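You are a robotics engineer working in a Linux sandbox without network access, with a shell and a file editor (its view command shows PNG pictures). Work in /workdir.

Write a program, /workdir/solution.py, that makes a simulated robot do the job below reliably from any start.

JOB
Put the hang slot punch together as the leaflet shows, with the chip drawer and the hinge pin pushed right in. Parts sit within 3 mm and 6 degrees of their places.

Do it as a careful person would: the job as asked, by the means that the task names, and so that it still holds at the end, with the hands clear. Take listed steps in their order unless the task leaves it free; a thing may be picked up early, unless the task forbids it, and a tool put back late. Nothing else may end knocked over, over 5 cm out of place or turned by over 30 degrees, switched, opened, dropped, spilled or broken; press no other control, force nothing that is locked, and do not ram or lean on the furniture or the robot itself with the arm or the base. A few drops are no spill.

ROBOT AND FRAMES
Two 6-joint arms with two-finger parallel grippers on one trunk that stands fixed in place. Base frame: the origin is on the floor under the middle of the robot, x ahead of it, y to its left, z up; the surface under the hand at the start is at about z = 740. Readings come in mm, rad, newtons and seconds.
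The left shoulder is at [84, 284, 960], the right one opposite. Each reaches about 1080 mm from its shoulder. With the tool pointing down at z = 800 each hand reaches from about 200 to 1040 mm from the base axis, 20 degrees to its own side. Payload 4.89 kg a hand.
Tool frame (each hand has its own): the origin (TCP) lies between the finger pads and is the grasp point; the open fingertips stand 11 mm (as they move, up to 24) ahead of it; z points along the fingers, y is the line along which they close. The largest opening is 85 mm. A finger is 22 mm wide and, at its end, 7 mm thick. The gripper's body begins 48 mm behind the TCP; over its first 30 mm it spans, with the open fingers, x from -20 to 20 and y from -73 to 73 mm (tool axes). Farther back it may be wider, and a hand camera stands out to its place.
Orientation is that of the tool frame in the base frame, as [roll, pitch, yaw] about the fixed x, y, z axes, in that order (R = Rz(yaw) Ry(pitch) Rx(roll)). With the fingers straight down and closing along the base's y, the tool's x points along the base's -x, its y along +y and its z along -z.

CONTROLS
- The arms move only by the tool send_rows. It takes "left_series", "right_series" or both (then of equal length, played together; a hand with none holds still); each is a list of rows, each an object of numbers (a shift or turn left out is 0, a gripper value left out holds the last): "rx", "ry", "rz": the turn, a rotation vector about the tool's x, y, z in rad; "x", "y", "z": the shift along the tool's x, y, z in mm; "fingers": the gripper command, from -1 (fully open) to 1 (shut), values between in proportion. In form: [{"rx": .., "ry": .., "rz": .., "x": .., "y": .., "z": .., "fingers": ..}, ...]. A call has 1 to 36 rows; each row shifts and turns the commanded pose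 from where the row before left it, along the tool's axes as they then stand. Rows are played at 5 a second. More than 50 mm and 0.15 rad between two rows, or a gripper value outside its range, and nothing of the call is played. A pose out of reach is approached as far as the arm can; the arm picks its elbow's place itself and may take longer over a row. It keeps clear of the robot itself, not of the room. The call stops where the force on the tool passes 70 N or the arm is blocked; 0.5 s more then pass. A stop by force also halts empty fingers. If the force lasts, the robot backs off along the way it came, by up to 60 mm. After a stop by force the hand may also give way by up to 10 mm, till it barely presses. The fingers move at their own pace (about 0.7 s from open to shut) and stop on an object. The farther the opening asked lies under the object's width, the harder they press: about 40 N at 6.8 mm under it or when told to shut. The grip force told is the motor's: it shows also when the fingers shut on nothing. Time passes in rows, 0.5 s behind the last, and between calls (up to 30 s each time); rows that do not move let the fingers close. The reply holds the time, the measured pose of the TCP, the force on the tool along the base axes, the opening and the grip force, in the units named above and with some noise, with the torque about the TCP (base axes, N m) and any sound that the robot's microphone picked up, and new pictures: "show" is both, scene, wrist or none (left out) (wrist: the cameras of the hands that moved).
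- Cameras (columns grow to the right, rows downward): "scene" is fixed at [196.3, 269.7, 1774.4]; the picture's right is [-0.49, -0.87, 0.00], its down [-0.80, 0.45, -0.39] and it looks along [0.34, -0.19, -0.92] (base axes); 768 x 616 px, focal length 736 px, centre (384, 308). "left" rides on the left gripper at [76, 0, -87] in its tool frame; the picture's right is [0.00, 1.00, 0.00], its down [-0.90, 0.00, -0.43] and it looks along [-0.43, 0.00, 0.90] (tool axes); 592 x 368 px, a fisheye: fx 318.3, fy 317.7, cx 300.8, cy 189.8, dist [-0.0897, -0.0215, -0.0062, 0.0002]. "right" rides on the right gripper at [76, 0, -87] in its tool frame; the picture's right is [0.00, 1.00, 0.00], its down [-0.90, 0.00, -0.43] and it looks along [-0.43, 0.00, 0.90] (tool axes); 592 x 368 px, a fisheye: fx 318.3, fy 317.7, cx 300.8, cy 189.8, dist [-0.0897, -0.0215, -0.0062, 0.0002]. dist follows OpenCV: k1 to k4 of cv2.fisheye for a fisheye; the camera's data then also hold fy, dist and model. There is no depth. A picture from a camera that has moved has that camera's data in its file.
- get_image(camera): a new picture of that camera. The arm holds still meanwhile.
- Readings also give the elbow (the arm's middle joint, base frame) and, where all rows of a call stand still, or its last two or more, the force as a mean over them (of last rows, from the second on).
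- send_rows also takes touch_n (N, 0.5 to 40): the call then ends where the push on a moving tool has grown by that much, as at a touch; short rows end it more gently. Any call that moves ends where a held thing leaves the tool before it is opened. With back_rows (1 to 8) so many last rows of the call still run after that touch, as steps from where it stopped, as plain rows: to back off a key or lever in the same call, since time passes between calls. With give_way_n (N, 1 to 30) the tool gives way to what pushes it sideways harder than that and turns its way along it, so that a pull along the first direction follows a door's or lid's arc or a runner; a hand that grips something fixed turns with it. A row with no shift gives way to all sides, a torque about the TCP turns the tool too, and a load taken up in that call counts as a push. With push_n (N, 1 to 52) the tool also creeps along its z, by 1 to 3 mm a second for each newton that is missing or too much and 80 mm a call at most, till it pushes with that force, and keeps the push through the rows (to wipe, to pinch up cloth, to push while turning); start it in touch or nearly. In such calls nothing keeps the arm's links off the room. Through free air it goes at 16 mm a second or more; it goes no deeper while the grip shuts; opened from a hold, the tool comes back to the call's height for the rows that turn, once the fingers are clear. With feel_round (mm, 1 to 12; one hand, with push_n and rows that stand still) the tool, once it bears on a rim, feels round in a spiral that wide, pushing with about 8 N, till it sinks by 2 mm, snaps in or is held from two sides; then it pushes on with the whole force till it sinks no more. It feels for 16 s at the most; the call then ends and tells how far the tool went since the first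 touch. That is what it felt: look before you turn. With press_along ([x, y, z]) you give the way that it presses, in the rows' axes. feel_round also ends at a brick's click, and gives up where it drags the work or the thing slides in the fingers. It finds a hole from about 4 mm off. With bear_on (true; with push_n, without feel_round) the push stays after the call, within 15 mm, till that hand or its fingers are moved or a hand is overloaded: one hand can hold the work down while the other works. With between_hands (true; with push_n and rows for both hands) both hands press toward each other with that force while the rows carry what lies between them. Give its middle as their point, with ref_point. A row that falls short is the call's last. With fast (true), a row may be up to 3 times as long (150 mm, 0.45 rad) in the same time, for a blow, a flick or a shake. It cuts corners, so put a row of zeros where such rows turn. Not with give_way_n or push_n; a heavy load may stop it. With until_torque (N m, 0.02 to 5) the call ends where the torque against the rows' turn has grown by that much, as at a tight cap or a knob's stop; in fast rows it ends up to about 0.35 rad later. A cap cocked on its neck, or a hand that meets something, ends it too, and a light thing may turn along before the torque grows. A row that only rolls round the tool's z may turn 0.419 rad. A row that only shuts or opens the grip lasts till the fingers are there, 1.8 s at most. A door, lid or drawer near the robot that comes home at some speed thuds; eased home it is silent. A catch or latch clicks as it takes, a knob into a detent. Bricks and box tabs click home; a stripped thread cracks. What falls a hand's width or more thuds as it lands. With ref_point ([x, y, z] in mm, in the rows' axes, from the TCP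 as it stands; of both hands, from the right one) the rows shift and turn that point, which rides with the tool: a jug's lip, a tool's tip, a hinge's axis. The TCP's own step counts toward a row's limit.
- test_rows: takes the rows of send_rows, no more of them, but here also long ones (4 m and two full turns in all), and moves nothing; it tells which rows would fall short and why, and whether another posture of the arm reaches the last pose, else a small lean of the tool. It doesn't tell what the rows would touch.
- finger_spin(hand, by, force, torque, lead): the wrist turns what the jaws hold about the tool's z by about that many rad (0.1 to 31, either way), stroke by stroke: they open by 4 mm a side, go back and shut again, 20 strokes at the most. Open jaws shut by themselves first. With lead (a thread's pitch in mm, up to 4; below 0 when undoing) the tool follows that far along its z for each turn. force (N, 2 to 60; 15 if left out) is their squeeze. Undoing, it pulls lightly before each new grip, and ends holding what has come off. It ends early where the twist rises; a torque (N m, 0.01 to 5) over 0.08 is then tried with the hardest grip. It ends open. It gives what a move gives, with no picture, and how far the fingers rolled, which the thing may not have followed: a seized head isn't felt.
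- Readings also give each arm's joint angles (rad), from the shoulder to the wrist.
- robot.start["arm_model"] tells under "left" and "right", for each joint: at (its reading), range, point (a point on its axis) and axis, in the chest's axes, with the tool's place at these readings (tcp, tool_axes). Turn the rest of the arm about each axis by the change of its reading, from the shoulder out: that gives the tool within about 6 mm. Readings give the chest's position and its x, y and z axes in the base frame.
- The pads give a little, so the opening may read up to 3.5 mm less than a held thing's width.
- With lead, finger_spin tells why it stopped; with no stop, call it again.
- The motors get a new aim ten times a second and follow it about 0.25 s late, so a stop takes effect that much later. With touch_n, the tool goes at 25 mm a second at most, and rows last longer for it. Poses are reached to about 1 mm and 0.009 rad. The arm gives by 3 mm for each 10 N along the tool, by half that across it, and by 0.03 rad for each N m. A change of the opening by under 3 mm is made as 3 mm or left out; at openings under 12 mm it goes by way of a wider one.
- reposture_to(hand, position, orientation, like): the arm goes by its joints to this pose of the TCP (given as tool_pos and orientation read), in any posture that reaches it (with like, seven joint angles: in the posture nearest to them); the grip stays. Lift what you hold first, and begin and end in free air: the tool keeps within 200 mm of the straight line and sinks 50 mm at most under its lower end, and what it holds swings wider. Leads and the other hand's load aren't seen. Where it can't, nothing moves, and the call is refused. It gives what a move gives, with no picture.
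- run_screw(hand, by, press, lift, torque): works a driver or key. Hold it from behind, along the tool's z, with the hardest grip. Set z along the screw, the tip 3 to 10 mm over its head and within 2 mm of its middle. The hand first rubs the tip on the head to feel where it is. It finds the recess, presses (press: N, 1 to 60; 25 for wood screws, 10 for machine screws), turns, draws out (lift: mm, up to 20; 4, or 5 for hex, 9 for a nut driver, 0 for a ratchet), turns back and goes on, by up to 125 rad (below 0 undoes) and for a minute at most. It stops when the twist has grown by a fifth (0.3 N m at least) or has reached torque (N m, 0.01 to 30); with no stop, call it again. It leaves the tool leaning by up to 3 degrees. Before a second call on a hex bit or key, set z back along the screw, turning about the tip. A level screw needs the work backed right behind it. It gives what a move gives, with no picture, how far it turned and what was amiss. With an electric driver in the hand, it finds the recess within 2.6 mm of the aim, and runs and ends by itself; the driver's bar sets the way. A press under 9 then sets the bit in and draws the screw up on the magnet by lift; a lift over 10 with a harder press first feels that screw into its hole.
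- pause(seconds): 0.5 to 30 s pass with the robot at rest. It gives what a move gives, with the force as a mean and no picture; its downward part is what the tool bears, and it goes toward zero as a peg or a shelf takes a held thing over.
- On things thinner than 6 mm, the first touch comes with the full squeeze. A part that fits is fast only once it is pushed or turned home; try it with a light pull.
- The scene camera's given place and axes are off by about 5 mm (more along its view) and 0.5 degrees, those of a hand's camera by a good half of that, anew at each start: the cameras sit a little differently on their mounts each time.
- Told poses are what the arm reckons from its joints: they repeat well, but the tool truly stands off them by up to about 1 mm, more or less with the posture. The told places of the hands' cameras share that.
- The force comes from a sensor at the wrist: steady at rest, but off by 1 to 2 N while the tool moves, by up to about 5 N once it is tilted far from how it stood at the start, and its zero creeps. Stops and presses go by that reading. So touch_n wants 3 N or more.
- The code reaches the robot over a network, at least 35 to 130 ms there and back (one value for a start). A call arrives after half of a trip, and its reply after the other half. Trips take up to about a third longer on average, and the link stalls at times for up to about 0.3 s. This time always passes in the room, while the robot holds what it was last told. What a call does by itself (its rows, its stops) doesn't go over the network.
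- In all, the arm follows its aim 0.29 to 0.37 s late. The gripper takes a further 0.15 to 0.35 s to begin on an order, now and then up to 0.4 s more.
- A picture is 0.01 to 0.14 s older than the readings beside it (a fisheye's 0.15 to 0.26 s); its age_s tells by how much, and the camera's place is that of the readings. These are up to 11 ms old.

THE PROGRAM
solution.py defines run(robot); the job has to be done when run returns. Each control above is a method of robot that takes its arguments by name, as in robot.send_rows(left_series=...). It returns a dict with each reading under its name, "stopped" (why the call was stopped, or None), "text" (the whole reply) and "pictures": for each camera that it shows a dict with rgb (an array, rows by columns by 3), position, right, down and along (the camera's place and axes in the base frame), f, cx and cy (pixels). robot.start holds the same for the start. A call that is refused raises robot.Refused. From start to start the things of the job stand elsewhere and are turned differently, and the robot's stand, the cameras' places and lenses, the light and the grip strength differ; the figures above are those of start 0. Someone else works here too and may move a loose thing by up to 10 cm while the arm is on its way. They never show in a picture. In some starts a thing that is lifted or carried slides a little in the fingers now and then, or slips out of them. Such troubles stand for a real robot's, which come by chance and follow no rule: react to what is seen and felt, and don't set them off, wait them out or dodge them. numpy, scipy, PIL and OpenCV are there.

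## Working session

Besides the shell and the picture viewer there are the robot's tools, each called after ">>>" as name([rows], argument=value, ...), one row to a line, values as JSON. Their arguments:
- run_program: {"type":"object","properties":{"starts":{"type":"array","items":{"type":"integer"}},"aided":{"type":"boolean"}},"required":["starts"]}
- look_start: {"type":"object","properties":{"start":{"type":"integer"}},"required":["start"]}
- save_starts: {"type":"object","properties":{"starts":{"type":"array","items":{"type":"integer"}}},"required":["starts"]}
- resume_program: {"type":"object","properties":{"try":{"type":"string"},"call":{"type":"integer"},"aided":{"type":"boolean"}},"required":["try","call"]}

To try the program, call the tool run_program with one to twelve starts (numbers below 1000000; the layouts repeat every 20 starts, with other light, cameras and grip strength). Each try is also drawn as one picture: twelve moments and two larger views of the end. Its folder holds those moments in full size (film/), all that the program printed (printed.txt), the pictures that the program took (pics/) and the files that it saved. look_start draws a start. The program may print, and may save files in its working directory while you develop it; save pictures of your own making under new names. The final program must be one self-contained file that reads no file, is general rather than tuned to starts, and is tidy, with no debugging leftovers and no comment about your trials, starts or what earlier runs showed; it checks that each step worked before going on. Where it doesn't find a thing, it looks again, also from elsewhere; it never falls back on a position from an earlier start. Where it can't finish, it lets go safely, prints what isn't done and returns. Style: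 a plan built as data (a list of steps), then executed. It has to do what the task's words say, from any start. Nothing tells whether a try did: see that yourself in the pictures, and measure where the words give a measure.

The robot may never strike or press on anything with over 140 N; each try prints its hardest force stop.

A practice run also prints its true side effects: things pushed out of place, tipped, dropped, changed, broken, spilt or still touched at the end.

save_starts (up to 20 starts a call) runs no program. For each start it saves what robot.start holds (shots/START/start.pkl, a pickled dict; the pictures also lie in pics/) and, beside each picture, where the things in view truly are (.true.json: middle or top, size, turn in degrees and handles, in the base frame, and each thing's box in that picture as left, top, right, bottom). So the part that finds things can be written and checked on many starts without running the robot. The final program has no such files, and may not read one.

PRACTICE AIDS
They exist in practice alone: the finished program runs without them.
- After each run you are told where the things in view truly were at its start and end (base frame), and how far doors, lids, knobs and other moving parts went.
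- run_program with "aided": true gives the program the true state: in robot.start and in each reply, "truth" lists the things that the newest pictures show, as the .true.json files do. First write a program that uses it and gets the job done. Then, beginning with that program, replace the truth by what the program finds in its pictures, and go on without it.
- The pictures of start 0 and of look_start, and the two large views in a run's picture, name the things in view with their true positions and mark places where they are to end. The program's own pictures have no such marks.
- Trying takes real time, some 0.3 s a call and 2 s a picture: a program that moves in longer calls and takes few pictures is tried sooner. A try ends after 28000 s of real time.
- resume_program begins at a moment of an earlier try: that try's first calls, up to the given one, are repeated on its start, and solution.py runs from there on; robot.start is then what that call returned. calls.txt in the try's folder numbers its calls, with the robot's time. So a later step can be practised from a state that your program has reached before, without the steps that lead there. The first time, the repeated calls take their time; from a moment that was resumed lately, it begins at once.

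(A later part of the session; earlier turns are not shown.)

```bash
cd /workdir && cat src/p4_arm.py src/p5_parts.py src/p6_bench.py
```

```text
# -------------------------------------------------------------------------------------- arms

DOWN = pose(np.diag([-1.0, 1.0, -1.0]))
WIDEST = 85.0
LINK_RADII = (85, 85, 75, 62)       # round the elbow and the three wrist joints


def lean_and_yaw(T):
    """Splits a tool pose into its lean from straight down (a rotation vector) and its yaw."""
    lean = swing(-Z, T[:3, 2])
    return to_twist(lean)[3:], heading(inv(lean) @ T @ DOWN)


def glide(A, B, pace, extra_yaw=0):
    """Evenly spaced tool poses from A (left out) to B."""
    (lean_a, yaw_a), (lean_b, yaw_b) = lean_and_yaw(A), lean_and_yaw(B)
    yaw = (yaw_b - yaw_a + 180) % 360 - 180 + extra_yaw
    n = max(1, math.ceil(max(norm(B[:3, 3] - A[:3, 3]) / pace,
                             (math.radians(abs(yaw)) + norm(lean_b - lean_a)) / 0.13)))
    return [from_twist(np.r_[A[:3, 3] + s * (B[:3, 3] - A[:3, 3]), lean_a + s * (lean_b - lean_a)])
            @ turn(Z, yaw_a + s * yaw) @ DOWN for s in np.arange(1, n + 1) / n]


class Arm:
    """One arm with its gripper and camera, driven by absolute tool poses."""

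    def __init__(self, robot, readings, name):
        self.robot, self.readings, self.name = robot, readings, name
        self.side = 1 if name == 'left' else -1
        model = robot.start['arm_model'][name]
        chest = pose(np.array(readings['chest axes']).T, readings['chest position'])
        self.moving = [i for i, (low, high) in enumerate(model['range']) if high > low]
        self.zero, self.limits = np.array(model['at'])[self.moving], np.array(model['range'])[self.moving]
        self.pivots = apply(chest, model['point'])[self.moving]
        self.axes = np.array(model['axis'])[self.moving] @ chest[:3, :3].T
        self.home = self.aim = self.tool
        self.hand, self.mount = Frame(self.tool), Frame(np.eye(4))

    @property
    def tool(self):
        R = Rotation.from_euler('xyz', self.readings[self.name + '_orientation']).as_matrix()
        return pose(R, self.readings[self.name + '_tool_pos'])

    @property
    def opening(self):
        return self.readings[self.name + '_grip_width']

    @property
    def force(self):
        return np.array(self.readings[self.name + '_wrist_force'])

    @property
    def gripper(self):
        return Frame(self.tool, shape=gripper_shape(round(self.opening)))

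    def chain(self, joints):
        """The joints' pivots and axes, and the tool's pose, at these joint angles."""
        M, pivots, axes = np.eye(4), [], []
        for pivot, axis, q in zip(self.pivots, self.axes, joints - self.zero):
            pivots.append(apply(M, pivot))
            axes.append(M[:3, :3] @ axis)
            M = M @ placed(turn(axis, math.degrees(q)), pivot, pivot)
        return np.array(pivots), np.array(axes), M @ self.home

    def solve(self, T, joints):
        """Joint angles near `joints` that give tool pose T, or None."""
        for _ in range(25):
            pivots, axes, M = self.chain(joints)
            error = np.r_[(T[:3, 3] - M[:3, 3]) / 300, to_twist(T @ inv(M))[3:]]
            if norm(error) < 0.005:
                return joints
            J = np.c_[cross(axes, M[:3, 3] - pivots) / 300, axes].T
            step = J.T @ np.linalg.solve(J @ J.T + 1e-4 * np.eye(6), error)
            joints = joints + step / max(1, abs(step).max() / 0.5)
        return None

    def within(self, joints, margin):
        return joints is not None and bool(
            ((joints > self.limits[:, 0] + margin) & (joints < self.limits[:, 1] - margin)).all())

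    def reaches(self, T, room):
        """Whether the arm gets to T in its usual posture, with play in every joint and its links off the room."""
        joints = self.solve(T, self.zero)
        if joints is None:
            return False
        joints = np.r_[joints[:-1], (joints[-1] + math.pi) % math.tau - math.pi]
        return (self.within(joints, np.array([0.1, 0.1, 0.2, 0.1, 0.1, 0.12])) and abs(math.sin(joints[4])) > 0.3
                and (room.distances(self.chain(joints)[0][2:]) > LINK_RADII).all())

    def route(self, targets, pace):
        """Poses through the targets, each time turning the way that the wrist allows."""
        poses, joints = [self.aim], np.array(self.readings[self.name + '_joint angles'])[self.moving]
        for target in targets:
            for extra_yaw in (0, 360, -360):
                leg, q = glide(poses[-1], target, pace, extra_yaw), joints
                for T in glide(poses[-1], target, 60, extra_yaw):
                    q = self.solve(T, q)
                    if not self.within(q, 0.02):
                        break
                else:
                    poses, joints = poses + leg, q
                    break
            else:
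                raise Trouble(f'the {self.name} arm cannot get there')
        return poses

    def send(self, rows, **options):
        try:
            reply = self.robot.send_rows(**{self.name + '_series': rows}, **options)
        except self.robot.Refused as refusal:
            raise Trouble(f'a move was refused: {refusal}') from None
        self.readings.update(reply)
        self.hand.T = self.tool
        return reply['stopped']

    def move(self, *targets, pace=40.0, opening=None, **options):
        """Moves through the targets. False if a touch or anything else ended it early."""
        poses = self.route(targets, pace)
        poses.append(poses[-1])
        for first in range(0, len(poses) - 1, 36):
            leg = poses[first:first + 37]
            rows = [dict(zip(('x', 'y', 'z', 'rx', 'ry', 'rz'), to_twist(inv(a) @ b).tolist()))
                    for a, b in zip(leg, leg[1:])]
            if opening is not None:
                rows[0]['fingers'] = 1 - 2 * min(opening, WIDEST) / WIDEST
            stopped = self.send(rows, **options)
            if stopped:
                self.aim = self.nearest_on(leg)
                return False
            self.aim = leg[-1]
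        return True

    def nearest_on(self, poses):
        """Where on a path the arm stands, or its own pose if it has left the path."""
        at, best = self.tool[:3, 3], (2.0, self.tool)
        for A, B in zip(poses, poses[1:]):
            step = B[:3, 3] - A[:3, 3]
            s = np.clip((at - A[:3, 3]) @ step / (step @ step + 1e-9), 0, 1)
            T = A @ from_twist(s * to_twist(inv(A) @ B))
            best = min(best, (apart(T, self.tool, 60), T), key=lambda c: c[0])
        return best[1]

    def go(self, *targets, **options):
        """A move through free air, which has to arrive."""
        for _ in range(3):
            if not self.move(*targets, **options):
                raise Trouble(f'the {self.name} arm was stopped: {self.readings["stopped"]}')
            if apart(self.aim, self.tool, 100) < 3:
                return
            self.aim, targets = self.tool, targets[-1:]
        raise Trouble(f'the {self.name} arm falls short')

    def settle(self, target, point, across=np.zeros(3)):
        """Works the joints' play out, so that `point` (tool frame) is true across the given direction."""
        self.go(target)
        for tolerance in (0.4, 0.6):
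            miss = apply(target, point) - apply(self.tool, point)
            miss -= across * (miss @ across)
            if norm(miss) < tolerance:
                break
            self.move(shift(0.8 * miss) @ self.aim)

    def grip(self, opening):
        self.send([dict(fingers=1 - 2 * min(opening, WIDEST) / WIDEST)])


# ------------------------------------------------------------------------------------- parts

LEVEL = np.eye(4)


@dataclass(frozen=True, eq=False)
class Hold:
    """Where the fingers take a part: they close along `across` and reach `depth` past `point`."""
    point: tuple
    across: np.ndarray
    width: float
    depth: float
    cost: float = 0.0


@dataclass(frozen=True, eq=False)
class Stance:
    """A way for a part to lie, and the turns in which to look for it so."""
    pose: np.ndarray
    unusual: bool = False
    yaws: range = range(0, 360, 10)


def usual(*turns):
    return tuple(Stance(turn(axis, degrees)) for axis, degrees in turns)


def tumbled(*turns):
    return tuple(Stance(turn(axis, degrees), True) for axis, degrees in turns)


@dataclass(frozen=True, eq=False)
class Kind:
    name: str
    shape: Shape
    stances: tuple                  # the ways it may lie, the best one to be picked up from first
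    holds: tuple = ()
    tint: tuple = (0, 0)            # red and blue over green, against the mat
    slight: bool = False            # so small or thin that it shows as a glint rather than a patch
    twins: tuple = (LEVEL,)         # moves that bring it onto itself
    slack: tuple = (20, 20, 20, 0.3, 0.3, 0.3)      # how freely a fit may move it where it lies (base axes)
    slip: tuple = (4, 0.7, 4, 0.01, 0.15, 0.01)     # and in the fingers (tool axes); None if they hide it

    @cached_property
    def grips(self):
        """Every hold with every tool pose, in the part's frame, that takes it there."""
        grips = []
        for hold, flip, lean in itertools.product(self.holds, (1, -1), range(0, 360, 6)):
            y, z = flip * hold.across, apply(turn(hold.across, lean) @ swing(Y, hold.across), -Z)
            grips.append((hold, pose(np.transpose([cross(y, z), y, z]), hold.point + z * (hold.depth - fingertip(hold.width)))))
        return grips


BODY = Kind('slot punch body', body_shape(), usual((Y, 0)), slack=(20, 20, 3, 0.01, 0.01, 0.3))
DRAWER = Kind(
    'chip drawer', drawer_shape(), usual((Y, 0)) + tumbled((Y, 180), (Y, 90), (Y, -90), (X, 15), (X, -15)),
    (Hold((0, -81, 9), X, 21.8, 6.5), Hold((0, -55, 6), X, 37, 3.5, 30), Hold((0, -35, 6), X, 37, 3.5, 45),
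     Hold((0, -78, 9), Z, 15.4, 8, 45)), (0.17, 0))
DIE = Kind(
    'die plate', plate_shape(-40, 3.8), usual((Y, 0)) + tumbled((Y, 22), (Y, -22), (X, 22), (X, -22)),
    (Hold((-13, 0, 2), Y, 57, 3.5), Hold((-24, 0, 2), Y, 57, 3.5, 15), Hold((-2, 0, 2), Y, 57, 3.5, 15),
     Hold((-13, 0, 2), X, 54, 3.5, 45)), (0.015, 0))
GUIDE = Kind(
    'guide block', plate_shape(-32.1, 9.9, step=2),
    usual((Y, 0)) + tumbled((Y, 180), (Y, 90), (Y, -90), (X, 90), (X, -90), (Y, 22), (Y, -22), (X, 22), (X, -22)),
    (Hold((-9, 0, 5), Y, 57, 3.5), Hold((-19, 0, 5), Y, 57, 3.5, 15), Hold((1, 0, 5), Y, 57, 3.5, 15),
     Hold((-9, 0, 6), X, 46.1, 3.5, 45)), (0.03, -0.03))
SPRING = Kind(
    'return spring', spring_shape(), (Stance(LEVEL, yaws=range(1)), Stance(turn(Y, 90), yaws=range(0, 180, 15))),
    (Hold((0, 0, 9), Y, 11.6, 4.5),), (0.03, -0.03), True,
    tuple(placed(turn(Z, spin) @ turn(Y, over), 7.8 * Z, 7.8 * Z) for spin in range(0, 360, 15) for over in (0, 180)),
    slack=(20, 20, 0.5, 0.002, 0.002, 0.3), slip=None)
HEAD = Kind(
    'punch head', head_shape(), usual((Y, 33), (Y, 0)) + tumbled((Y, 170), (Y, -84), (X, 65), (X, -65)),
    (Hold((-7, 0, 4), Y, 57, 6), Hold((-16, 0, 4), Y, 57, 6, 12), Hold((3, 0, 4), Y, 57, 6, 12),
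     Hold((-4, 0, 4), X, 48.5, 6, 45)), (0.12, -0.25))
LEVER = Kind(
    'slot punch lever', lever_shape(), usual((Y, -8)) + tumbled((Y, 180), (X, 90), (X, -90), (Y, 14), (Y, -30)),
    (Hold((-40, 0, 8), Y, 56, 6.5), Hold((-28, 0, 8), Y, 56, 6.5, 10), Hold((-55, 0, 8), Y, 56, 6.5, 10),
     Hold((-70, 0, 8), Y, 56, 6.5, 30), Hold((-42, 0, 9), Z, 11.7, 0.5, 45)), (0.07, -0.12))
PIN = Kind(
    'hinge pin', pin_shape(), usual((X, -3)) + tumbled((X, 14), (X, -20)),
    (Hold((0, -10, 0), X, 13.6, 5), Hold((0, -16, 0), X, 13.6, 5, 12), Hold((0, 14, 0), X, 4.8, 3, 45)),
    (0.05, -0.05), True, tuple(turn(Y, spin) for spin in range(0, 360, 8)))

BODY_SLACK = (10, 10, 0.7, 0.003, 0.003, 0.2)


class Part(Frame):
    """A part and what is known of its pose. `track` holds its poses on the way in, in the body's frame."""

    def __init__(self, kind, track=()):
        super().__init__(None, shape=kind.shape)
        self.kind, self.name, self.track = kind, kind.name, track
        self.stances = [stance for stance in kind.stances if not stance.unusual]
        self.last_seen, self.looks, self.fitted = None, 0, False

    def put(self, T, slack=None, parent=None):
        self.T, self.prior, self.slack, self.parent = T, T, slack, parent

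    def lay(self, T, slack=None):
        """Puts it at T in the world, on a frame in its middle that has the base's axes."""
        middle = shift(apply(T, self.shape.centre))
        self.put(inv(middle) @ T, None, Frame(middle, slack))
        self.fitted = False

    def lose(self, near):
        """It may have fallen, so it may lie any way up."""
        self.put(None)
        self.last_seen, self.stances, self.fitted = near, self.kind.stances, False

    def like(self, T):
        """Its pose, or that twin of it which is nearest to T."""
        return min((self.world @ twin for twin in self.kind.twins), key=lambda own: apart(own, T, 30))


@dataclass(frozen=True, eq=False)
class Grasp:
    arm: Arm
    pick: np.ndarray            # the tool's pose in the world
    in_hand: np.ndarray         # the part's pose in the tool frame
    hold: Hold
    opening: float


# --------------------------------------------------------------------------------- the bench

TABLE_HEIGHT = 740.0
TRAVEL_HEIGHT = 84.0    # above the mat: clear of the finished punch
GOOD_FIT = 0.4


class Bench:
    """The two arms, what is known of the things on the table, and the ways to move and look among them."""

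    def __init__(self, robot, parts):
        self.robot, self.readings = robot, dict(robot.start)
        self.left, self.right = self.arms = [Arm(robot, self.readings, name) for name in ('left', 'right')]
        self.body, self.parts = Part(BODY), parts
        self.mat = Frame(None, shape=mat_shape())
        self.room = Frame(np.eye(4), parent=self.mat, shape=room_shape())
        self.floor, self.body_known = TABLE_HEIGHT + MAT_THICKNESS, False

    def known(self, but=None):
        return [t for t in (self.body, self.mat, *self.parts) if t.T is not None and t is not but]

    def loose(self, but=None):
        return [part for part in self.parts if part.T is not None and not part.fitted and part is not but]

    def other(self, arm):
        return self.right if arm is self.left else self.left

    def nearer(self, spot):
        return self.left if spot[1] > self.body.centre[1] else self.right

    def clearance(self, tool, opening, things):
        skin = apply(tool, gripper_shape(round(opening)).skin)
        return min(thing.distances(skin).min() for thing in things)

    def travel(self, arm, target, load=None, opening=None):
        """Up, across above everything on the mat and away from the leaflet, and down to the target."""
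        points = gripper_shape(0 if load is None else round(arm.opening)).skin
        if load is not None:
            points = np.vstack([points, apply(load.parent.T @ load.T, load.shape.corners)])
        hang = max(-(points @ T[2, :3]).min() for T in [arm.aim, *glide(arm.aim, target, 100)])
        height = self.floor + TRAVEL_HEIGHT + hang
        start, end = (shift(max(0, height - T[2, 3]) * Z) @ T for T in (arm.aim, target))
        if start[2, 3] > end[2, 3] + 100:
            end = shift((start[2, 3] - end[2, 3]) * Z) @ end
        via = []
        if angle(start[:3, 0], end[:3, 0]) > 30:
            via = [shift(min(0, self.mat.T[0, 3] + 60 - T[0, 3]) * X) @ T for T in (start, end)]
        if load is None:
            arm.go(start, *via, end, target, pace=45, opening=opening)
        else:
            arm.go(start, *via, end, shift(min(25, end[2, 3] - target[2, 3]) * Z) @ target, pace=28)
            arm.go(target, pace=5, touch_n=10)

    def park(self, arm):
        spot = (430, self.mat.T[1, 3] + arm.side * 350, self.floor + 300)
        if norm(arm.aim[:3, 3] - spot) > 5:
            self.travel(arm, shift(spot) @ DOWN)

    def free_spot(self, arm, part):
        """The most open place on the arm's end of the mat."""
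        spots = lattice(apply(self.mat.T, (0, arm.side * 250, 0)), (100, 80), 10).reshape(-1, 3)
        room = np.min([thing.distances(spots + 3 * Z) for thing in self.known(but=part)], 0)
        return spots[np.minimum(room, (MAT_HALF - abs(apply(inv(self.mat.T), spots)[:, :2])).min(1)).argmax()]

    def picture(self, arm, shake=ARM_SLACK):
        view = View(self.robot.get_image(camera=arm.name)['pictures'][arm.name], arm.mount,
                    [a.gripper for a in self.arms])
        view.shake.slack = shake
        return view

    def face(self, arm, target, yaw, lean=0, distance=200):
        """Points the hand camera at the target, from as near the asked pose as is free."""
        ways = itertools.product((0, 30, 60, 100, 150), (1, 0.6, 0), (0, 20, -20, 45, -45, 90, -90))
        for more, share, veer in sorted(ways, key=lambda w: w[0] + 150 * (1 - w[1]) + 1.5 * abs(w[2])):
            R = turn(Z, yaw + veer) @ DOWN @ turn(Y, lean * share)
            tool = placed(R, apply(CAMERA_IN_TOOL, (distance + more) * Z), target)
            if (self.clearance(tool, WIDEST, [self.room, self.body]) > 15
                    and self.clearance(tool, WIDEST, [self.other(arm).gripper]) > 35 and arm.reaches(tool, self.room)):
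                if apart(tool, arm.aim, 100) > 8:
                    self.travel(arm, tool, opening=WIDEST)
                return
        raise Trouble(f'the {arm.name} camera cannot get a view')

    def look(self, arm, *where):
        self.face(arm, *where)
        return self.picture(arm)

    def level_body(self, T):
        self.body.put(placed(turn(Z, heading(T)), (0, 0, 0), (*T[:2, 3], self.floor)), BODY_SLACK)

    def track_body(self, views):
        """Follows the body, which stands loose, in new views."""
        self.level_body(self.body.T)
        if refit(self.body, self.body, (14, 14, 0, 0, 0, 0.14), views, self.known()) < 0.85 * GOOD_FIT:
            self.level_body(self.body.prior)
            self.body_known = False
            raise Trouble('the body is not where it was')

    def calibrate(self, arm):
        """Finds how the hand camera sits on its mount, from four views of the body."""
        body, views, guess = self.body, [], self.body.T
        for yaw, lean in ((0, 0), (0, 28), (-85 * arm.side, -18), (60 * arm.side, 5)):
            self.face(arm, apply(guess, body.shape.centre), yaw, lean, 190)
            view = self.picture(arm, shake=None)
            body.put(guess, (10, 10, 10, 0.05, 0.05, 0.2))
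            refit(body, body, (12, 12, 6, 0, 0, 0.05), [view], self.known())
            view.shake.T, view.shake.slack = inv(view.world) @ guess @ inv(body.T) @ view.world, ARM_SLACK
            views.append(view)
        arm.mount.slack = (2.5, 2.5, 3.5, 0.005, 0.005, 0.005)
        self.level_body(guess)
        fit([body], views, (3,) + FINE, self.known())
        arm.mount.slack = None
        print('mount', arm.name, to_twist(arm.mount.T).round(4), 'body', to_twist(body.T).round(3), body.scores.round(2))  # debug
        if body.scores.min() < GOOD_FIT:
            arm.mount.T = arm.mount.prior
            raise Trouble(f'the {arm.name} camera does not make out the body')
        self.level_body(body.T)
```

```bash
cd /workdir && cat src/p7_search.py
```

```text
# ------------------------------------------------------------------------------ finding parts

CELL = 2.0              # of the map in which parts stand out from mat and table
ROUGH_SLACK = (20, 20, 0.7, 0.04, 0.04, 0.3)
CLOSE_YAWS = ((-50, 50), (-75, 15), (-15, 75))
SWEEPS = (              # wide views of each half of the table: x and y on the mat, the hand's yaw and lean
    ((0, 60, 90, 15), (0, 230, 90, 15), (0, 400, 90, 15)),
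    ((-60, 90, 0, 15), (80, 110, 0, 5), (80, 350, 0, 5), (-70, 370, 0, 15)))


class Finder:
    """Finds things: roughly in wide views, then exactly in close ones."""

    def __init__(self, bench):
        self.bench = bench

    # ---- mat and body

    @staticmethod
    def overview(picture, height):
        """The scene camera's picture laid out on a level grid of 4 mm: the grid, and the logs of red, green and blue."""
        view, grid = View(picture, Frame(LEVEL)), lattice((500, 50, height), (400, 700), 4)
        pixels = view.project(grid)
        return grid, *np.moveaxis(np.log(view.sample(view.soft, pixels).clip(0) + 8), -1, 0) * view.inside(pixels)

    def place_mat(self, picture):
        """Places the mat roughly: it is a cool oblong on the warm table."""
        grid, red, _, blue = self.overview(picture, self.bench.floor)
        size = np.int32(MAT_HALF / 2) + 1
        inner, outer = (cv2.boxFilter(red - blue, -1, tuple(s.tolist()), normalize=False) for s in (size, size + 10))
        contrast = (outer - inner) / ((size + 10).prod() - size.prod()) - inner / size.prod()
        margin = np.s_[size[1] // 2:-size[1] // 2, size[0] // 2:-size[0] // 2]
        self.bench.mat.T = shift(grid[margin][peaks(contrast[margin], 1, -np.inf, 1)[0]])

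    def find_body(self):
        """Looks for the body from above, where it is the green thing on the mat, and then more closely."""
        bench, body = self.bench, self.bench.body
        for arm in bench.arms:
            bench.park(arm)
        picture = bench.robot.get_image(camera='scene')['pictures']['scene']
        if bench.mat.slack is None:
            self.place_mat(picture)
        grid, red, green, blue = self.overview(picture, bench.floor + 30)
        on_mat = (abs(grid - bench.mat.T[:3, 3])[..., :2] < MAT_HALF).all(-1)
        greenness = blur(np.float32(on_mat * (green - np.maximum(red, blue)).clip(0) ** 2), 8)
        spot = grid[peaks(greenness, 1, -1, 1)[0]] - 30 * Z
        for arm, yaw in ((bench.left, 0), (bench.right, 45), (bench.left, -45)):
            bench.level_body(shift(spot))
            bench.park(bench.other(arm))
            view = bench.look(arm, spot, yaw, 10, 290)
            guesses = propose(body.shape, body.stances, [view], [view.novelty(())], spot, 60)
            guess = self.best_of(body, [view], best_guesses(guesses, 6), np.inf, 2)
            bench.level_body(guess.T)
            print('body', spot, to_twist(guess.T).round(3), round(guess.score, 2))  # debug
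            if guess.score > GOOD_FIT:
                bench.body_known = True
                return
        raise Trouble('the body is not to be seen')

    def fit_mat(self, views):
        mat = self.bench.mat
        mat.prior, mat.slack = mat.T, (20, 20, 0.3, 0.001, 0.001, 0.02)
        refit(mat, mat, (28, 28, 0, 0, 0, 0.01), views, self.bench.known())
        print('mat', to_twist(mat.T).round(3), mat.scores.round(2))  # debug
        if mat.score < 0.75 * GOOD_FIT:
            raise Trouble('the mat is not to be made out')

    # ---- loose parts in wide views

    def survey(self, sweep):
        """Looks over the whole table and finds the loose parts anew; gives the views."""
        bench, views = self.bench, []
        for arm in bench.arms[::-1]:
            bench.park(bench.other(arm))
            views += [bench.look(arm, apply(bench.mat.T, (x, arm.side * y, 0)), -arm.side * yaw, lean, 310)
                      for x, y, yaw, lean in sweep]
        self.fit_mat(views)
        self.assign([part for part in bench.parts if not part.fitted], views)
        return views

    def assign(self, parts, views):
        """Gives each part the place that suits it best, the large parts first and the clearest first."""
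        for part in parts:
            part.put(None)
        for group in filter(None, ([p for p in parts if not p.kind.slight], [p for p in parts if p.kind is PIN],
                                   [p for p in parts if p.kind is SPRING])):
            grid, charts = self.charts(views)
            guesses = {p.kind: self.guesses(p, views, grid, charts) for p in {p.kind: p for p in group}.values()}
            for guess, part in sorted(((g, p) for p in group for g in guesses[p.kind]), key=lambda pair: -pair[0].score):
                print('   ', part.name, apply(guess.T, part.shape.centre).round(), round(guess.score, 2), 'taken' if self.taken(part, guess.T) else '') if guess.score > 0.3 else 0  # debug
                if part.T is None and guess.score > 0.75 * GOOD_FIT and not self.taken(part, guess.T):
                    part.lay(guess.T)

    def taken(self, part, T):
        """Whether another loose part lies where this one would at pose T."""
        points = apply(T, [solid.mean(0) for solid in part.shape.solids])
        return any(other.distances(points).min() < 3 for other in self.bench.loose(but=part)
                   if part.kind.slight or not other.kind.slight)

    def charts(self, views):
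        """A grid over the table, and what each view shows there that is not known."""
        mat = self.bench.mat
        grid = lattice(apply(mat.T, (-6, 0, 0)), (192, 590), CELL)
        beyond = (abs(apply(inv(mat.T), grid)[..., :2]) - MAT_HALF).max(-1)
        return grid, [Chart(view, grid, (beyond < -4, beyond > 7), self.bench.known()) for view in views]

    def guesses(self, part, views, grid, charts):
        """Poses for the part where something of its size and tint stands out, the best first."""
        kind, radius, found = part.kind, part.shape.radius, []
        seen = sum(chart.seen for chart in charts)
        share = sum(chart.odd * np.exp(-((chart.tint - kind.tint) ** 2).sum(2) / 0.07 ** 2)
                    * (chart.busy if kind.slight else 1) for chart in charts) / np.maximum(seen, 1)
        sigma, spread = (2.2, radius + 2) if kind.slight else (radius / CELL / 2.3, 10 + 0.35 * radius)
        blobs = blobness(np.float32(share), sigma)
        novelties = {view: view.novelty(self.bench.known(but=part)) for view in views}
        for place in peaks(blobs, 8 if kind.slight else 4, 0.2 * blobs.max() + 0.002, 2.5 * sigma):
            spot = grid[place]
            near = sorted(views, key=lambda view: angle(spot - view.world[:3, 3], view.world[:3, 2]))
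            near = [view for view in near if view.shows(spot)][:2] or near[:1]
            guesses = self.proposals(part, near, [novelties[view] for view in near], spot, spread)
            guess = self.best_of(part, near, best_guesses(guesses, 5), ROUGH_SLACK, 0 if kind.slight else 2)
            middles = np.vstack([(solid + 2 * solid.mean(0)) / 3 for solid in part.shape.solids])
            i, j = np.round((apply(guess.T, middles) - grid[0, 0])[:, :2] / CELL).astype(int).T
            under = j.clip(0, len(grid) - 1), i.clip(0, len(grid[0]) - 1)
            cover = share[under].sum() / max(1, (seen[under] > 0).sum())
            print('      ', part.name, spot.round(), round(float(blobs[place]), 3), apply(guess.T, part.shape.centre).round(), round(guess.score, 2), 'cover', round(float(cover), 2))  # debug
            found.append(replace(guess, score=guess.score * min(1, 0.5 + 1.5 * cover)))
        part.put(None)
        return best_guesses(found, 5)

    def proposals(self, part, views, novelties, spot, spread):
        """Poses near the spot: on the mat or the table, or on what stands there."""
        bench, floors = self.bench, set()
        for thing in (bench.room, *bench.known(but=part)):
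            for corners in (apply(thing.world, solid) for solid in thing.shape.solids):
                if norm(spot[:2] - spot[:2].clip(corners.min(0)[:2], corners.max(0)[:2])) < 0.7 * part.shape.radius:
                    floors.add(round(corners[:, 2].max()))
        deep_on_mat = (abs(apply(inv(bench.mat.T), spot)[:2]) < MAT_HALF - 0.5 * part.shape.radius).all()
        floors = [z for z in floors if bench.floor - (3 if deep_on_mat else 9) < z < bench.floor + TRAVEL_HEIGHT]
        guesses = [guess for floor in floors
                   for guess in propose(part.shape, part.stances, views, novelties, np.r_[spot[:2], floor], spread)]
        return [replace(guess, score=guess.score * self.plausible(part, guess.T, 4))
                for guess in sorted(guesses, key=lambda g: -g.score)[:60]]

    def plausible(self, part, T, tolerance):
        """1 if the part rests on something at pose T; less the more it floats, or sinks into mat, table or rests."""
        bench, points = self.bench, apply(T, np.vstack([part.shape.points[::3], part.shape.corners]))
        gap = min(thing.distances(points).min() for thing in (bench.mat, bench.room))
        if gap > tolerance:
            gap = max(0, min(thing.distances(points).min() for thing in bench.known(but=part)))
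        return max(0.3, 1 - 0.12 * max(0, abs(gap) - tolerance))

    def fitted(self, part, views, guess, slack, search=False):
        """The guess after a fit, which leaves the part at that pose."""
        known, slack = self.bench.known(but=part), np.minimum(part.kind.slack, slack)
        for view in views:
            view.shake.T = view.shake.prior
        part.lay(guess.T, slack)
        if search:
            across = 0.3 * part.shape.radius
            refit(part, part.parent, np.minimum(slack, (across, across, 9, 0.15, 0.15, 0.1)), views, known)
        else:
            fit([part], views, (7, 5) + FINE if part.shape.radius > 20 else FINE, known)
        score = (part.score + part.scores.min()) / 2 * self.plausible(part, part.world, 2) - 0.03 * guess.unusual
        if part.kind.slight:
            score *= min(1, min(view.glitter(part) for view in views) / 0.045)
        return Guess(score, part.world, guess.unusual)

    def best_of(self, part, views, guesses, slack, keep):
        """Fits the guesses, searches round the best few, and leaves the part at the very best."""
        guesses = [self.fitted(part, views, guess, slack) for guess in guesses]
        guesses += [self.fitted(part, views, guess, slack, search=True)
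                    for guess in best_guesses(guesses, keep) if guess.score > 0.6 * GOOD_FIT]
        return self.fitted(part, views, best_guesses(guesses, 1)[0], slack)

    # ---- one part in close views

    def best_pose(self, part, views, spot, spread, hints=()):
        """Leaves the part at the pose near the spot that fits best, and gives its score."""
        novelties = [view.novelty(self.bench.known(but=part)) for view in views]
        guesses = best_guesses(self.proposals(part, views, novelties, spot, spread), 4 + len(part.stances))
        return self.best_of(part, views, guesses + [Guess(0, T) for T in hints], np.inf, 2 + len(part.stances) // 3).score

    def spots(self, part):
        """Where to look for the part: where it was, round about there, and then wherever it seems to be."""
        bench = self.bench
        if part.T is not None:
            part.last_seen = part.centre
            yield part.last_seen
        if part.last_seen is not None:
            spot = np.r_[part.last_seen[:2], bench.floor]
            arm = bench.nearer(spot)
            bench.park(bench.other(arm))
            views = [bench.look(arm, spot, yaw, 10, 310) for yaw in (45, -45)]
            guesses = self.likely(part, views)
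            yield from (apply(guess.T, part.shape.centre) for guess in guesses[:2] if guess.score > GOOD_FIT)
            if bench.body.distances([spot + 10 * Z])[0] < 50:
                yield apply(bench.body.T @ part.track[0], part.shape.centre)
                yield from apply(bench.body.T, [(-32, 0, 25), (45, 0, 55), (5, 35, 25), (5, -35, 25)])
            yield from (apply(guess.T, part.shape.centre) for guess in guesses[:3])
        part.stances = part.kind.stances
        for sweep in SWEEPS[::-1]:
            yield from (apply(guess.T, part.shape.centre) for guess in self.likely(part, self.survey(sweep))[:3])

    def likely(self, part, views):
        part.put(None)
        guesses = self.guesses(part, views, *self.charts(views))
        print('   likely', [(apply(g.T, part.shape.centre).round().tolist(), round(float(g.score), 2)) for g in guesses])  # debug
        return [guess for guess in guesses if guess.score > 0.5 * GOOD_FIT and not self.taken(part, guess.T)]

    def locate(self, part, arm=None):
        """Finds the part's exact pose; gives the arm that looked and its views."""
        bench = self.bench
        for count, spot in enumerate(self.spots(part)):
            looker = arm or bench.nearer(spot)
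            bench.park(bench.other(looker))
            views = [bench.look(looker, spot, yaw, -5, 180) for yaw in CLOSE_YAWS[part.looks % len(CLOSE_YAWS)]]
            part.looks += 1
            track = [bench.body.T @ T for T in part.track]
            score = self.best_pose(part, views, spot, 22, [T for T in track if norm(apply(T, part.shape.centre) - spot) < 45])
            print('found', part.name, part.centre.round(1), part.world[2, :3].round(3), round(heading(part.world)), part.scores.round(2), round(score, 2))  # debug
            if score > max(GOOD_FIT, 0.51 - 0.015 * count) and not self.taken(part, part.world):
                self.check_neighbours(part, views)
                return looker, views
            part.put(None)
        raise Trouble(f'the {part.name} is not to be seen')

    def check_neighbours(self, part, views):
        """Makes sure of the loose parts that lie where the fingers may want to go."""
        shakes = [view.shake.T for view in views]
        for other in self.bench.loose(but=part):
            was, spot = other.world, other.centre
            if part.distances(apply(was, other.shape.points)).min() < 35 and all(view.shows(spot) for view in views):
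                score = self.best_pose(other, views, spot, 12, [was])
                print('   neighbour', other.name, spot.round(1), other.centre.round(1), round(score, 2))  # debug
                if score < 0.7 * GOOD_FIT:
                    other.lose(spot)
                elif score < 1.2 * GOOD_FIT or self.taken(other, other.world):
                    other.lay(was)
        for view, shake in zip(views, shakes):
            view.shake.T = shake
```

```bash
cd /workdir && cat src/p8_skills.py
```

```text
# ------------------------------------------------------------------------------ handling parts

HOVER = 42.0            # how far short of a part the open fingers wait
STEEPEST = 58           # the most that a hand leans from straight down


class Handling:
    """Picks one part up, and sets it down at a free place in the stance in which it is best picked up."""

    def __init__(self, bench, finder, part):
        self.bench, self.finder, self.part = bench, finder, part
        self.arm, self.grasp, self.closed, self.failed = None, None, False, []

    @property
    def holding(self):
        return self.closed and abs(self.arm.opening - self.grasp.hold.width + 1) < 3.5

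    @property
    def in_hand(self):
        return self.part.parent.T @ self.part.T

    def tilt_cost(self, hold, tool):
        """The cost of a grip for setting the part down: how far the hand would have to lean."""
        lean = angle(tool[:3, 2], -self.part.kind.stances[0].pose[2, :3])
        return hold.cost / 3 + lean / 6 + 2 * max(0, lean - 45)

    def choose_grasp(self, arm, grip_cost, suits=lambda grasp: True):
        """The cheapest grasp that the arm reaches, that has room for the fingers and that suits; or None."""
        bench, part, kind = self.bench, self.part, self.part.kind
        options, lying = [], part.world @ np.array(kind.twins)
        for hold, tool in kind.grips:
            picks, cost = lying @ tool, grip_cost(hold, tool)
            leans, rolls = np.degrees(np.arccos(-picks[:, 2, 2].clip(-1, 1))), np.degrees(np.arcsin(picks[:, 2, 1].clip(-1, 1)))
            costs = cost + (leans ** 2 + rolls ** 2) / 90 + 3 * (1 + picks[:, 0, 0])
            options += [(costs[i], picks[i], tool, hold)
                        for i in np.flatnonzero((leans < STEEPEST) & (abs(rolls) < 35) & (cost < np.inf))]
        near = [thing for thing in bench.known(but=part) if thing.distances([part.centre])[0] < 220] + [bench.mat]
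        best, least = None, np.inf
        for cost, pick, tool, hold in sorted(options, key=lambda option: option[0]):
            if cost >= least:
                break
            cost += sum(80 / (1 + (apart(pick, other, 25) / 8) ** 2) for other in self.failed)
            if cost >= least or not all(arm.reaches(pick @ shift(-back * Z), bench.room) for back in (0, HOVER)):
                continue
            for aside in (0, -4, 4, -8, 8):
                for shy in np.arange(0, 4.3, 0.6):
                    move = shift((aside, 0, -shy))
                    if bench.clearance(pick @ move, hold.width, [bench.room, *near]) > 0.9:
                        break
                else:
                    continue
                for gap in (7, 4):
                    grasp = Grasp(arm, pick @ move, inv(tool @ move), hold, hold.width + 2 * gap)
                    total = cost + 3 * abs(aside) + 6 * shy + 4 * (7 - gap)
                    if total < least:
                        room = min(bench.clearance(grasp.pick @ shift(-back * Z), grasp.opening, near)
                                   for back in (0, 14, 28, HOVER))
                        total += 8 * max(0, 8 - room)
                        if (room > 0.7 and total < least and bench.clearance(grasp.pick, hold.width + 3, [part]) > 0.3
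                                and suits(grasp)):
                            best, least = grasp, total
        print('   grasp cost', round(least, 1))  # debug
        return best

    def take(self, grasp, views):
        """Goes to the part, looks once more, and grips it."""
        bench, part, arm, before = self.bench, self.part, grasp.arm, self.part.world
        self.arm = arm
        self.failed.append(grasp.pick)
        bench.park(bench.other(arm))
        bench.travel(arm, grasp.pick @ shift(-HOVER * Z), opening=grasp.opening)
        fit([part], views + [bench.picture(arm, shake=None)], (5,) + FINE, bench.known())
        pick = part.world @ inv(before) @ grasp.pick
        print('pick', arm.name, pick[:3, 3].round(1), np.round(lean_and_yaw(pick)[0], 2), round(lean_and_yaw(pick)[1]), grasp.hold.point, grasp.opening, 'moved', (pick - grasp.pick)[:3, 3].round(1), part.scores.round(2))  # debug
        if part.scores.min() < 0.75 * GOOD_FIT:
            raise Trouble(f'the {part.name} has moved')
        self.grasp = grasp
        if arm.move(pick @ shift(-6 * Z), pace=5, touch_n=8) and arm.move(pick, pace=2, touch_n=8):
            arm.settle(pick, (0, 0, 0))
        elif norm((arm.tool - pick)[:3, 3]) < 2.5:
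            arm.go(shift(0.5 * Z) @ arm.aim)
        else:
            raise Trouble(f'the fingers met something by the {part.name}')
        miss = to_twist(inv(arm.tool) @ pick) * (1, 0, 1, 0, 1, 0)
        arm.grip(0)
        print('grip', arm.opening, arm.readings[arm.name + '_grip_force'], arm.force, miss.round(3))  # debug
        if abs(arm.opening - grasp.hold.width + 1) > 3.5:
            raise Trouble(f'the fingers missed the {part.name}')
        self.closed = True
        self.failed.pop()
        contact = shift(apply(grasp.in_hand, grasp.hold.point))
        part.put(inv(contact) @ grasp.in_hand, None, Frame(from_twist(miss) @ contact, part.kind.slip, arm.hand))

    def let_go(self):
        """Opens the fingers and draws them back."""
        arm, opening = self.arm, self.grasp.opening
        if arm.opening < opening - 2:
            arm.grip(min(opening, arm.opening + 11) if self.holding else opening)
        self.grasp, self.closed = None, False
        arm.go(arm.aim @ shift(-HOVER * Z), pace=12)

    def set_down(self):
        bench, arm, part, in_hand = self.bench, self.arm, self.part, self.in_hand
        spot, up, options = bench.free_spot(arm, part), in_hand[:3, :3] @ part.kind.stances[0].pose[2, :3], []
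        points = np.vstack([apply(in_hand, part.shape.corners), gripper_shape(round(arm.opening)).skin])
        for yaw, axis, lean in itertools.product(range(-180, 180, 30), (X, Y), range(-54, 55, 3)):
            R = turn(Z, yaw) @ DOWN @ turn(axis, lean)
            tool = placed(R, apply(in_hand, part.shape.centre), spot)
            tool[2, 3] += spot[2] - apply(tool, points)[:, 2].min()
            drop = apply(tool @ in_hand, part.shape.corners)[:, 2].min() - spot[2]
            options.append((angle(R[:3, :3] @ up, Z) + 4 * drop + abs(yaw) / 60, tool))
        bench.park(bench.other(arm))
        for _, tool in sorted(options, key=lambda option: option[0]):
            if (bench.clearance(tool, self.grasp.opening, bench.known(but=part)) > 6
                    and all(arm.reaches(tool @ shift(-back * Z), bench.room) for back in (0, HOVER))):
                print('set down', part.name, spot, round(_, 1))  # debug
                bench.travel(arm, shift(6 * Z) @ tool, part)
                arm.move(shift(-2 * Z) @ tool, pace=1, touch_n=4)
                break
        else:
            raise Trouble(f'there is no place for the {part.name}')
        if not self.holding:
            raise Trouble(f'the {part.name} has slipped out of the fingers')
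        part.lay(part.world)
        if angle(arm.tool[:3, :3] @ up, Z) > 20:
            part.lose(part.centre)
        part.stances = part.kind.stances
        self.let_go()

    def move_aside(self, looker, views):
        """Moves the part, just located, to a free place. False if the fingers cannot get at it."""
        grasp = self.choose_grasp(looker, self.tilt_cost) or self.choose_grasp(self.bench.other(looker), self.tilt_cost)
        if grasp:
            self.take(grasp, views)
            self.set_down()
        return bool(grasp)

    def recover(self):
        """Leaves the part lying free and the hand clear of it."""
        if self.grasp is None:
            return
        if self.holding:
            with suppress(Trouble):
                return self.set_down()
        if self.holding:
            with suppress(Trouble):
                self.arm.move(shift((self.bench.floor - self.arm.aim[2, 3]) * Z) @ self.arm.aim, pace=3, touch_n=5)
        if self.closed:
            self.part.lose(self.part.centre)
        self.part.stances = self.part.kind.stances
        with suppress(Trouble):
            self.let_go()


# ------------------------------------------------------------------------------ fitting parts

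FIRM_PUSH = 30.0        # N
WATCHER_SLACK = (1.5, 1.5, 1.5, 0.003, 0.003, 0.003)
SEAT_SLACK = (5, 5, 5, 0.1, 0.1, 0.1)


class Fitting(Handling):
    """One step: a hand fetches the part and brings it to its seat while the other hand watches."""
    way = None          # in the body's frame: the direction in which the part goes in,
    camera_side = None  # the side from which the hand's own camera sees that best,
    lean = 0            # and how far the hand leans back from the body
    watch_yaw = 0

    def __init__(self, bench, finder, step, part):
        super().__init__(bench, finder, part)
        self.step, self.body, self.helping = step, bench.body, None

    @property
    def watcher(self):
        return self.bench.other(self.arm)

    def before_seat(self, gap, nudge=(0, 0, 0)):
        """The part's pose in the world when it still has `gap` to go."""
        return self.body.T @ shift(nudge - gap * self.way) @ self.step.seat

    def offset(self):
        """How the part stands to its seat: the way still to go, the shift across that way, and the turn (rad)."""
        seat = self.before_seat(0)
        twist = to_twist(inv(seat) @ self.part.like(seat))
        return -twist[:3] @ self.way, norm(cross(twist[:3], self.way)), norm(twist[3:])

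    def within(self, gap):
        """Whether the part is in line with its seat and no farther than `gap` from it."""
        along, across, turned = self.offset()
        return -3 < along < gap and across < 2.4 and turned < max(0.085, 1.7 / self.part.shape.radius)

    # ---- fetching

    def grip_cost(self, hold, tool):
        off = angle(tool[:3, 2], apply(turn(X, self.lean), -Z))
        return hold.cost + off ** 2 / 45 + 40 * (tool[:3, 0] @ self.camera_side < 0) if off < 52 else np.inf

    def finger_room(self, grasp, gap):
        bench, tool = self.bench, self.before_seat(gap) @ inv(grasp.in_hand)
        return bench.clearance(tool, grasp.hold.width + 10, [bench.room, *bench.known(but=self.part)])

    def suits(self, grasp):
        """Whether the part can go in while it is held so."""
        return (self.finger_room(grasp, self.step.enough - 0.5) > 0.3
                and grasp.arm.reaches(self.before_seat(self.step.start) @ inv(grasp.in_hand), self.bench.room))

    def move_other(self, other):
        self.helping = Handling(self.bench, self.finder, other)
        if not self.helping.move_aside(*self.finder.locate(other)):
            raise Trouble(f'the {other.name} is in the way')

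    def fetch(self):
        """Takes the part so that it can go in, after moving it or its neighbour if need be. False if it is in already."""
        bench, part = self.bench, self.part
        for _ in range(4):
            self.arm, views = self.finder.locate(part, self.only_arm)
            if self.within(self.step.enough if self.only_arm else 2.5):
                return False
            for arm in (self.arm,) if self.only_arm else (self.arm, self.watcher):
                grasp = self.choose_grasp(arm, self.grip_cost, self.suits)
                if grasp:
                    self.take(grasp, views)
                    return True
            if not self.move_aside(self.arm, views):
                gaps = {other: other.distances(apply(part.world, part.shape.points)).min() for other in bench.loose(but=part)}
                if min(gaps.values(), default=np.inf) > 30:
                    break
                self.move_other(min(gaps, key=gaps.get))
        raise Trouble(f'the fingers cannot get at the {part.name}')

    def recover(self):
        if self.helping:
            self.helping.recover()
        super().recover()

    # ---- going in

    def two_views(self):
        """What both hands see of the body, which is followed in these views."""
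        bench = self.bench
        bench.face(self.watcher, apply(self.body.T, self.step.focus),
                   heading(self.body.T) - self.watcher.side * self.watch_yaw, -28, 220)
        views = [bench.picture(self.arm, shake=None), bench.picture(self.watcher, WATCHER_SLACK)]
        bench.track_body(views)
        return views

    def measure(self):
        """Measures the held part and the body together."""
        if not self.holding:
            raise Trouble(f'the {self.part.name} has slipped out of the fingers')
        part, contact, known = self.part, self.part.parent, self.bench.known()
        views, contact.prior = self.two_views(), contact.T
        was = contact.T  # debug
        if contact.slack:
            refit(part, contact, np.multiply(contact.slack, (1.5, 0, 1.5, 0, 1, 0)), views, known)
            fit([part, self.body], views, FINE, known)
        print('  measure', part.scores.round(2), 'slip', to_twist(inv(was) @ contact.T).round(3), 'body', self.body.scores.round(2), to_twist(self.body.T).round(3))  # debug

    def line_up(self, nudge):
        """Brings the held part in line with its seat, looking again after every large correction."""
        arm = self.arm
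        for _ in range(4):
            self.measure()
            ready = self.before_seat(self.step.start, nudge)
            off = to_twist(inv(self.part.world) @ ready)
            arm.settle(ready @ inv(self.in_hand), apply(self.in_hand, self.step.lead), self.body.T[:3, :3] @ self.way)
            print('  off', off.round(3), 'left', to_twist(inv(ready) @ self.part.world).round(3))  # debug
            if norm(off * np.r_[1 - abs(self.way), 60, 60, 60]) < 3:
                return

    def advance(self, stages):
        """Moves the held part in by stages (gap, pace, force) till a touch; gives the gap that is left."""
        arm, way = self.arm, self.body.T[:3, :3] @ self.way
        for gap, pace, force in stages:
            free = arm.move(shift((self.offset()[0] - gap) * way) @ arm.aim, pace=pace, touch_n=force)
            print('  gap', round(self.offset()[0], 1), 'force', arm.force, self.watcher.force, 'free' if free else 'STOP')  # debug
            if not free:
                break
        return self.offset()[0]

    def insert(self):
        """Lines the part up and moves it in; where it catches, it is drawn back and tried a little aside."""
        step, arm = self.step, self.arm
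        self.bench.travel(arm, self.before_seat(step.start + 4, 4 * Z) @ inv(self.in_hand), self.part)
        for nudge in step.nudges:
            self.line_up(np.array(nudge))
            ready = arm.aim
            if self.go_in() < step.enough:
                self.part.put(inv(self.body.T) @ self.part.world, None, self.body)
                self.part.fitted = True
                return self.let_go()
            self.come_back(ready)
        raise Trouble(f'the {self.part.name} does not go in')

    def come_back(self, ready):
        self.arm.go(ready, pace=4)

    def inspect(self):
        """Looks at the part, let go, from two sides, and makes sure that it sits in its place."""
        part, views, known = self.part, self.two_views(), self.bench.known()
        results = []
        for i, T in enumerate(part.track[:6]):
            part.put(T, SEAT_SLACK, self.body)
            results.append((fit([part], views, (5,) + FINE, known) - 0.08 * (i > 0), part.T))
        score, part.T = max(results, key=lambda result: result[0])
        part.slack = None
        print('  inspect', part.name, np.round([r[0] for r in results], 2), to_twist(inv(part.track[0]) @ part.T).round(3), self.body.scores.round(2), to_twist(self.body.T).round(3))  # debug
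        if score < 0.95 * GOOD_FIT or not self.within(self.flush):
            part.lay(part.world)
            part.stances = part.kind.stances
            raise Trouble(f'the {part.name} does not sit in its place')

    def attempt(self):
        if not self.bench.body_known:
            self.finder.find_body()
        self.clear_way()
        if self.fetch():
            self.insert()
        elif self.within(self.flush):
            self.part.put(self.step.seat, None, self.body)
            self.part.fitted = True
            return
        self.press_home()
        self.inspect()


class LowerIn(Fitting):
    """Sets a part down on the posts or between the cheeks."""
    way, camera_side, watch_yaw, flush, only_arm = -Z, -X, 75, 2.5, None

    def clear_way(self):
        """From above, nothing is in the way."""

    def go_in(self):
        return self.advance([(self.step.start - 8, 1.0, self.step.touch), (-2, 2.2, 7)])

    def press_home(self):
        """Its weight keeps it down."""


class SlideIn(Fitting):
    """Slides a part in from the right and presses it home, while the left hand backs the body."""
    way, camera_side, lean, watch_yaw, flush = Y, Y, 12, 45, 1.5

    @property
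    def only_arm(self):
        return self.bench.right

    def pusher(self, gap):
        """The right hand's pose as its shut fingers touch the end of the part, `gap` before the seat."""
        x, _, z = self.step.focus
        butt = self.step.seat[1, 3] + self.part.shape.corners[:, 1].min() - gap
        return self.body.T @ placed(turn(X, 15) @ turn(Z, 90) @ DOWN, (-FINGER_HALF_WIDTH, 0, fingertip(0)), (x, butt, z))

    def backer(self, gap):
        """The left hand's pose with its fingertips `gap` from the body's far side, in line with the push."""
        x, _, z = self.step.focus
        return self.body.T @ placed(turn(X, -22) @ turn(Z, -90) @ DOWN, (-FINGER_HALF_WIDTH, 0, fingertip(10)),
                                    (x, BODY_SIDE + gap, max(z, 15)))

    def clear_way(self):
        """Moves other parts out of the lane in which the part and the fingers will go."""
        bench, gaps = self.bench, np.arange(0, self.step.start + 10, 8)
        lane = np.vstack([apply(self.before_seat(gap), self.part.shape.points[::2]) for gap in gaps]
                         + [apply(self.pusher(gap - 10), gripper_shape(34).skin) for gap in gaps]
                         + [apply(self.backer(gap), gripper_shape(10).skin) for gap in (0, 15)])
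        for other in bench.loose(but=self.part):
            print('   lane', other.name, other.distances(lane).min().round()) if other.distances(lane).min() < 30 else 0  # debug
            if other.distances(lane).min() < 9:
                self.move_other(other)

    def back_body(self):
        if apart(self.watcher.aim, self.backer(0.7), 50) > 6:
            self.bench.travel(self.watcher, self.backer(12), opening=10)
            self.watcher.move(self.backer(0.7), pace=2.5, touch_n=6)

    def unback_body(self):
        self.watcher.go(shift(15 * self.body.T[:3, 1]) @ self.watcher.aim, pace=5)

    def go_in(self):
        step = self.step
        short = next((gap for gap in np.arange(7, step.enough, 2) if self.finger_room(self.grasp, gap) > 2), step.enough - 2)
        self.back_body()
        return self.advance([(step.start - 9, 3, step.touch), (step.start - 17, 1.0, step.touch), (short, 2.2, 16)])

    def come_back(self, ready):
        super().come_back(ready)
        self.unback_body()

    def press_home(self):
        """Pushes the part's end with the shut fingers."""
        bench, arm, gap = self.bench, self.arm, max(0, self.offset()[0])
        arm.go(shift(-(gap + 18) * self.body.T[:3, 1]) @ arm.aim)
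        self.back_body()
        bench.travel(arm, self.pusher(gap + 16), opening=0)
        arm.move(self.pusher(gap + 4), pace=4, touch_n=15)
        arm.move(self.pusher(-24), pace=1.2, touch_n=FIRM_PUSH)
        print('  push', ((arm.tool - self.pusher(0))[:3, 3] @ self.body.T[:3, 1]).round(1), arm.force, self.watcher.force, self.watcher.tool[:3, 3], arm.readings['stopped'])  # debug
        arm.go(self.pusher(gap + 16), pace=5)
        self.unback_body()
        self.part.put(self.step.seat, None, self.body)
        self.part.fitted = True

    def inspect(self):
        self.bench.face(self.arm, apply(self.body.T, self.step.focus), heading(self.body.T) + 40, -5, 200)
        super().inspect()
```

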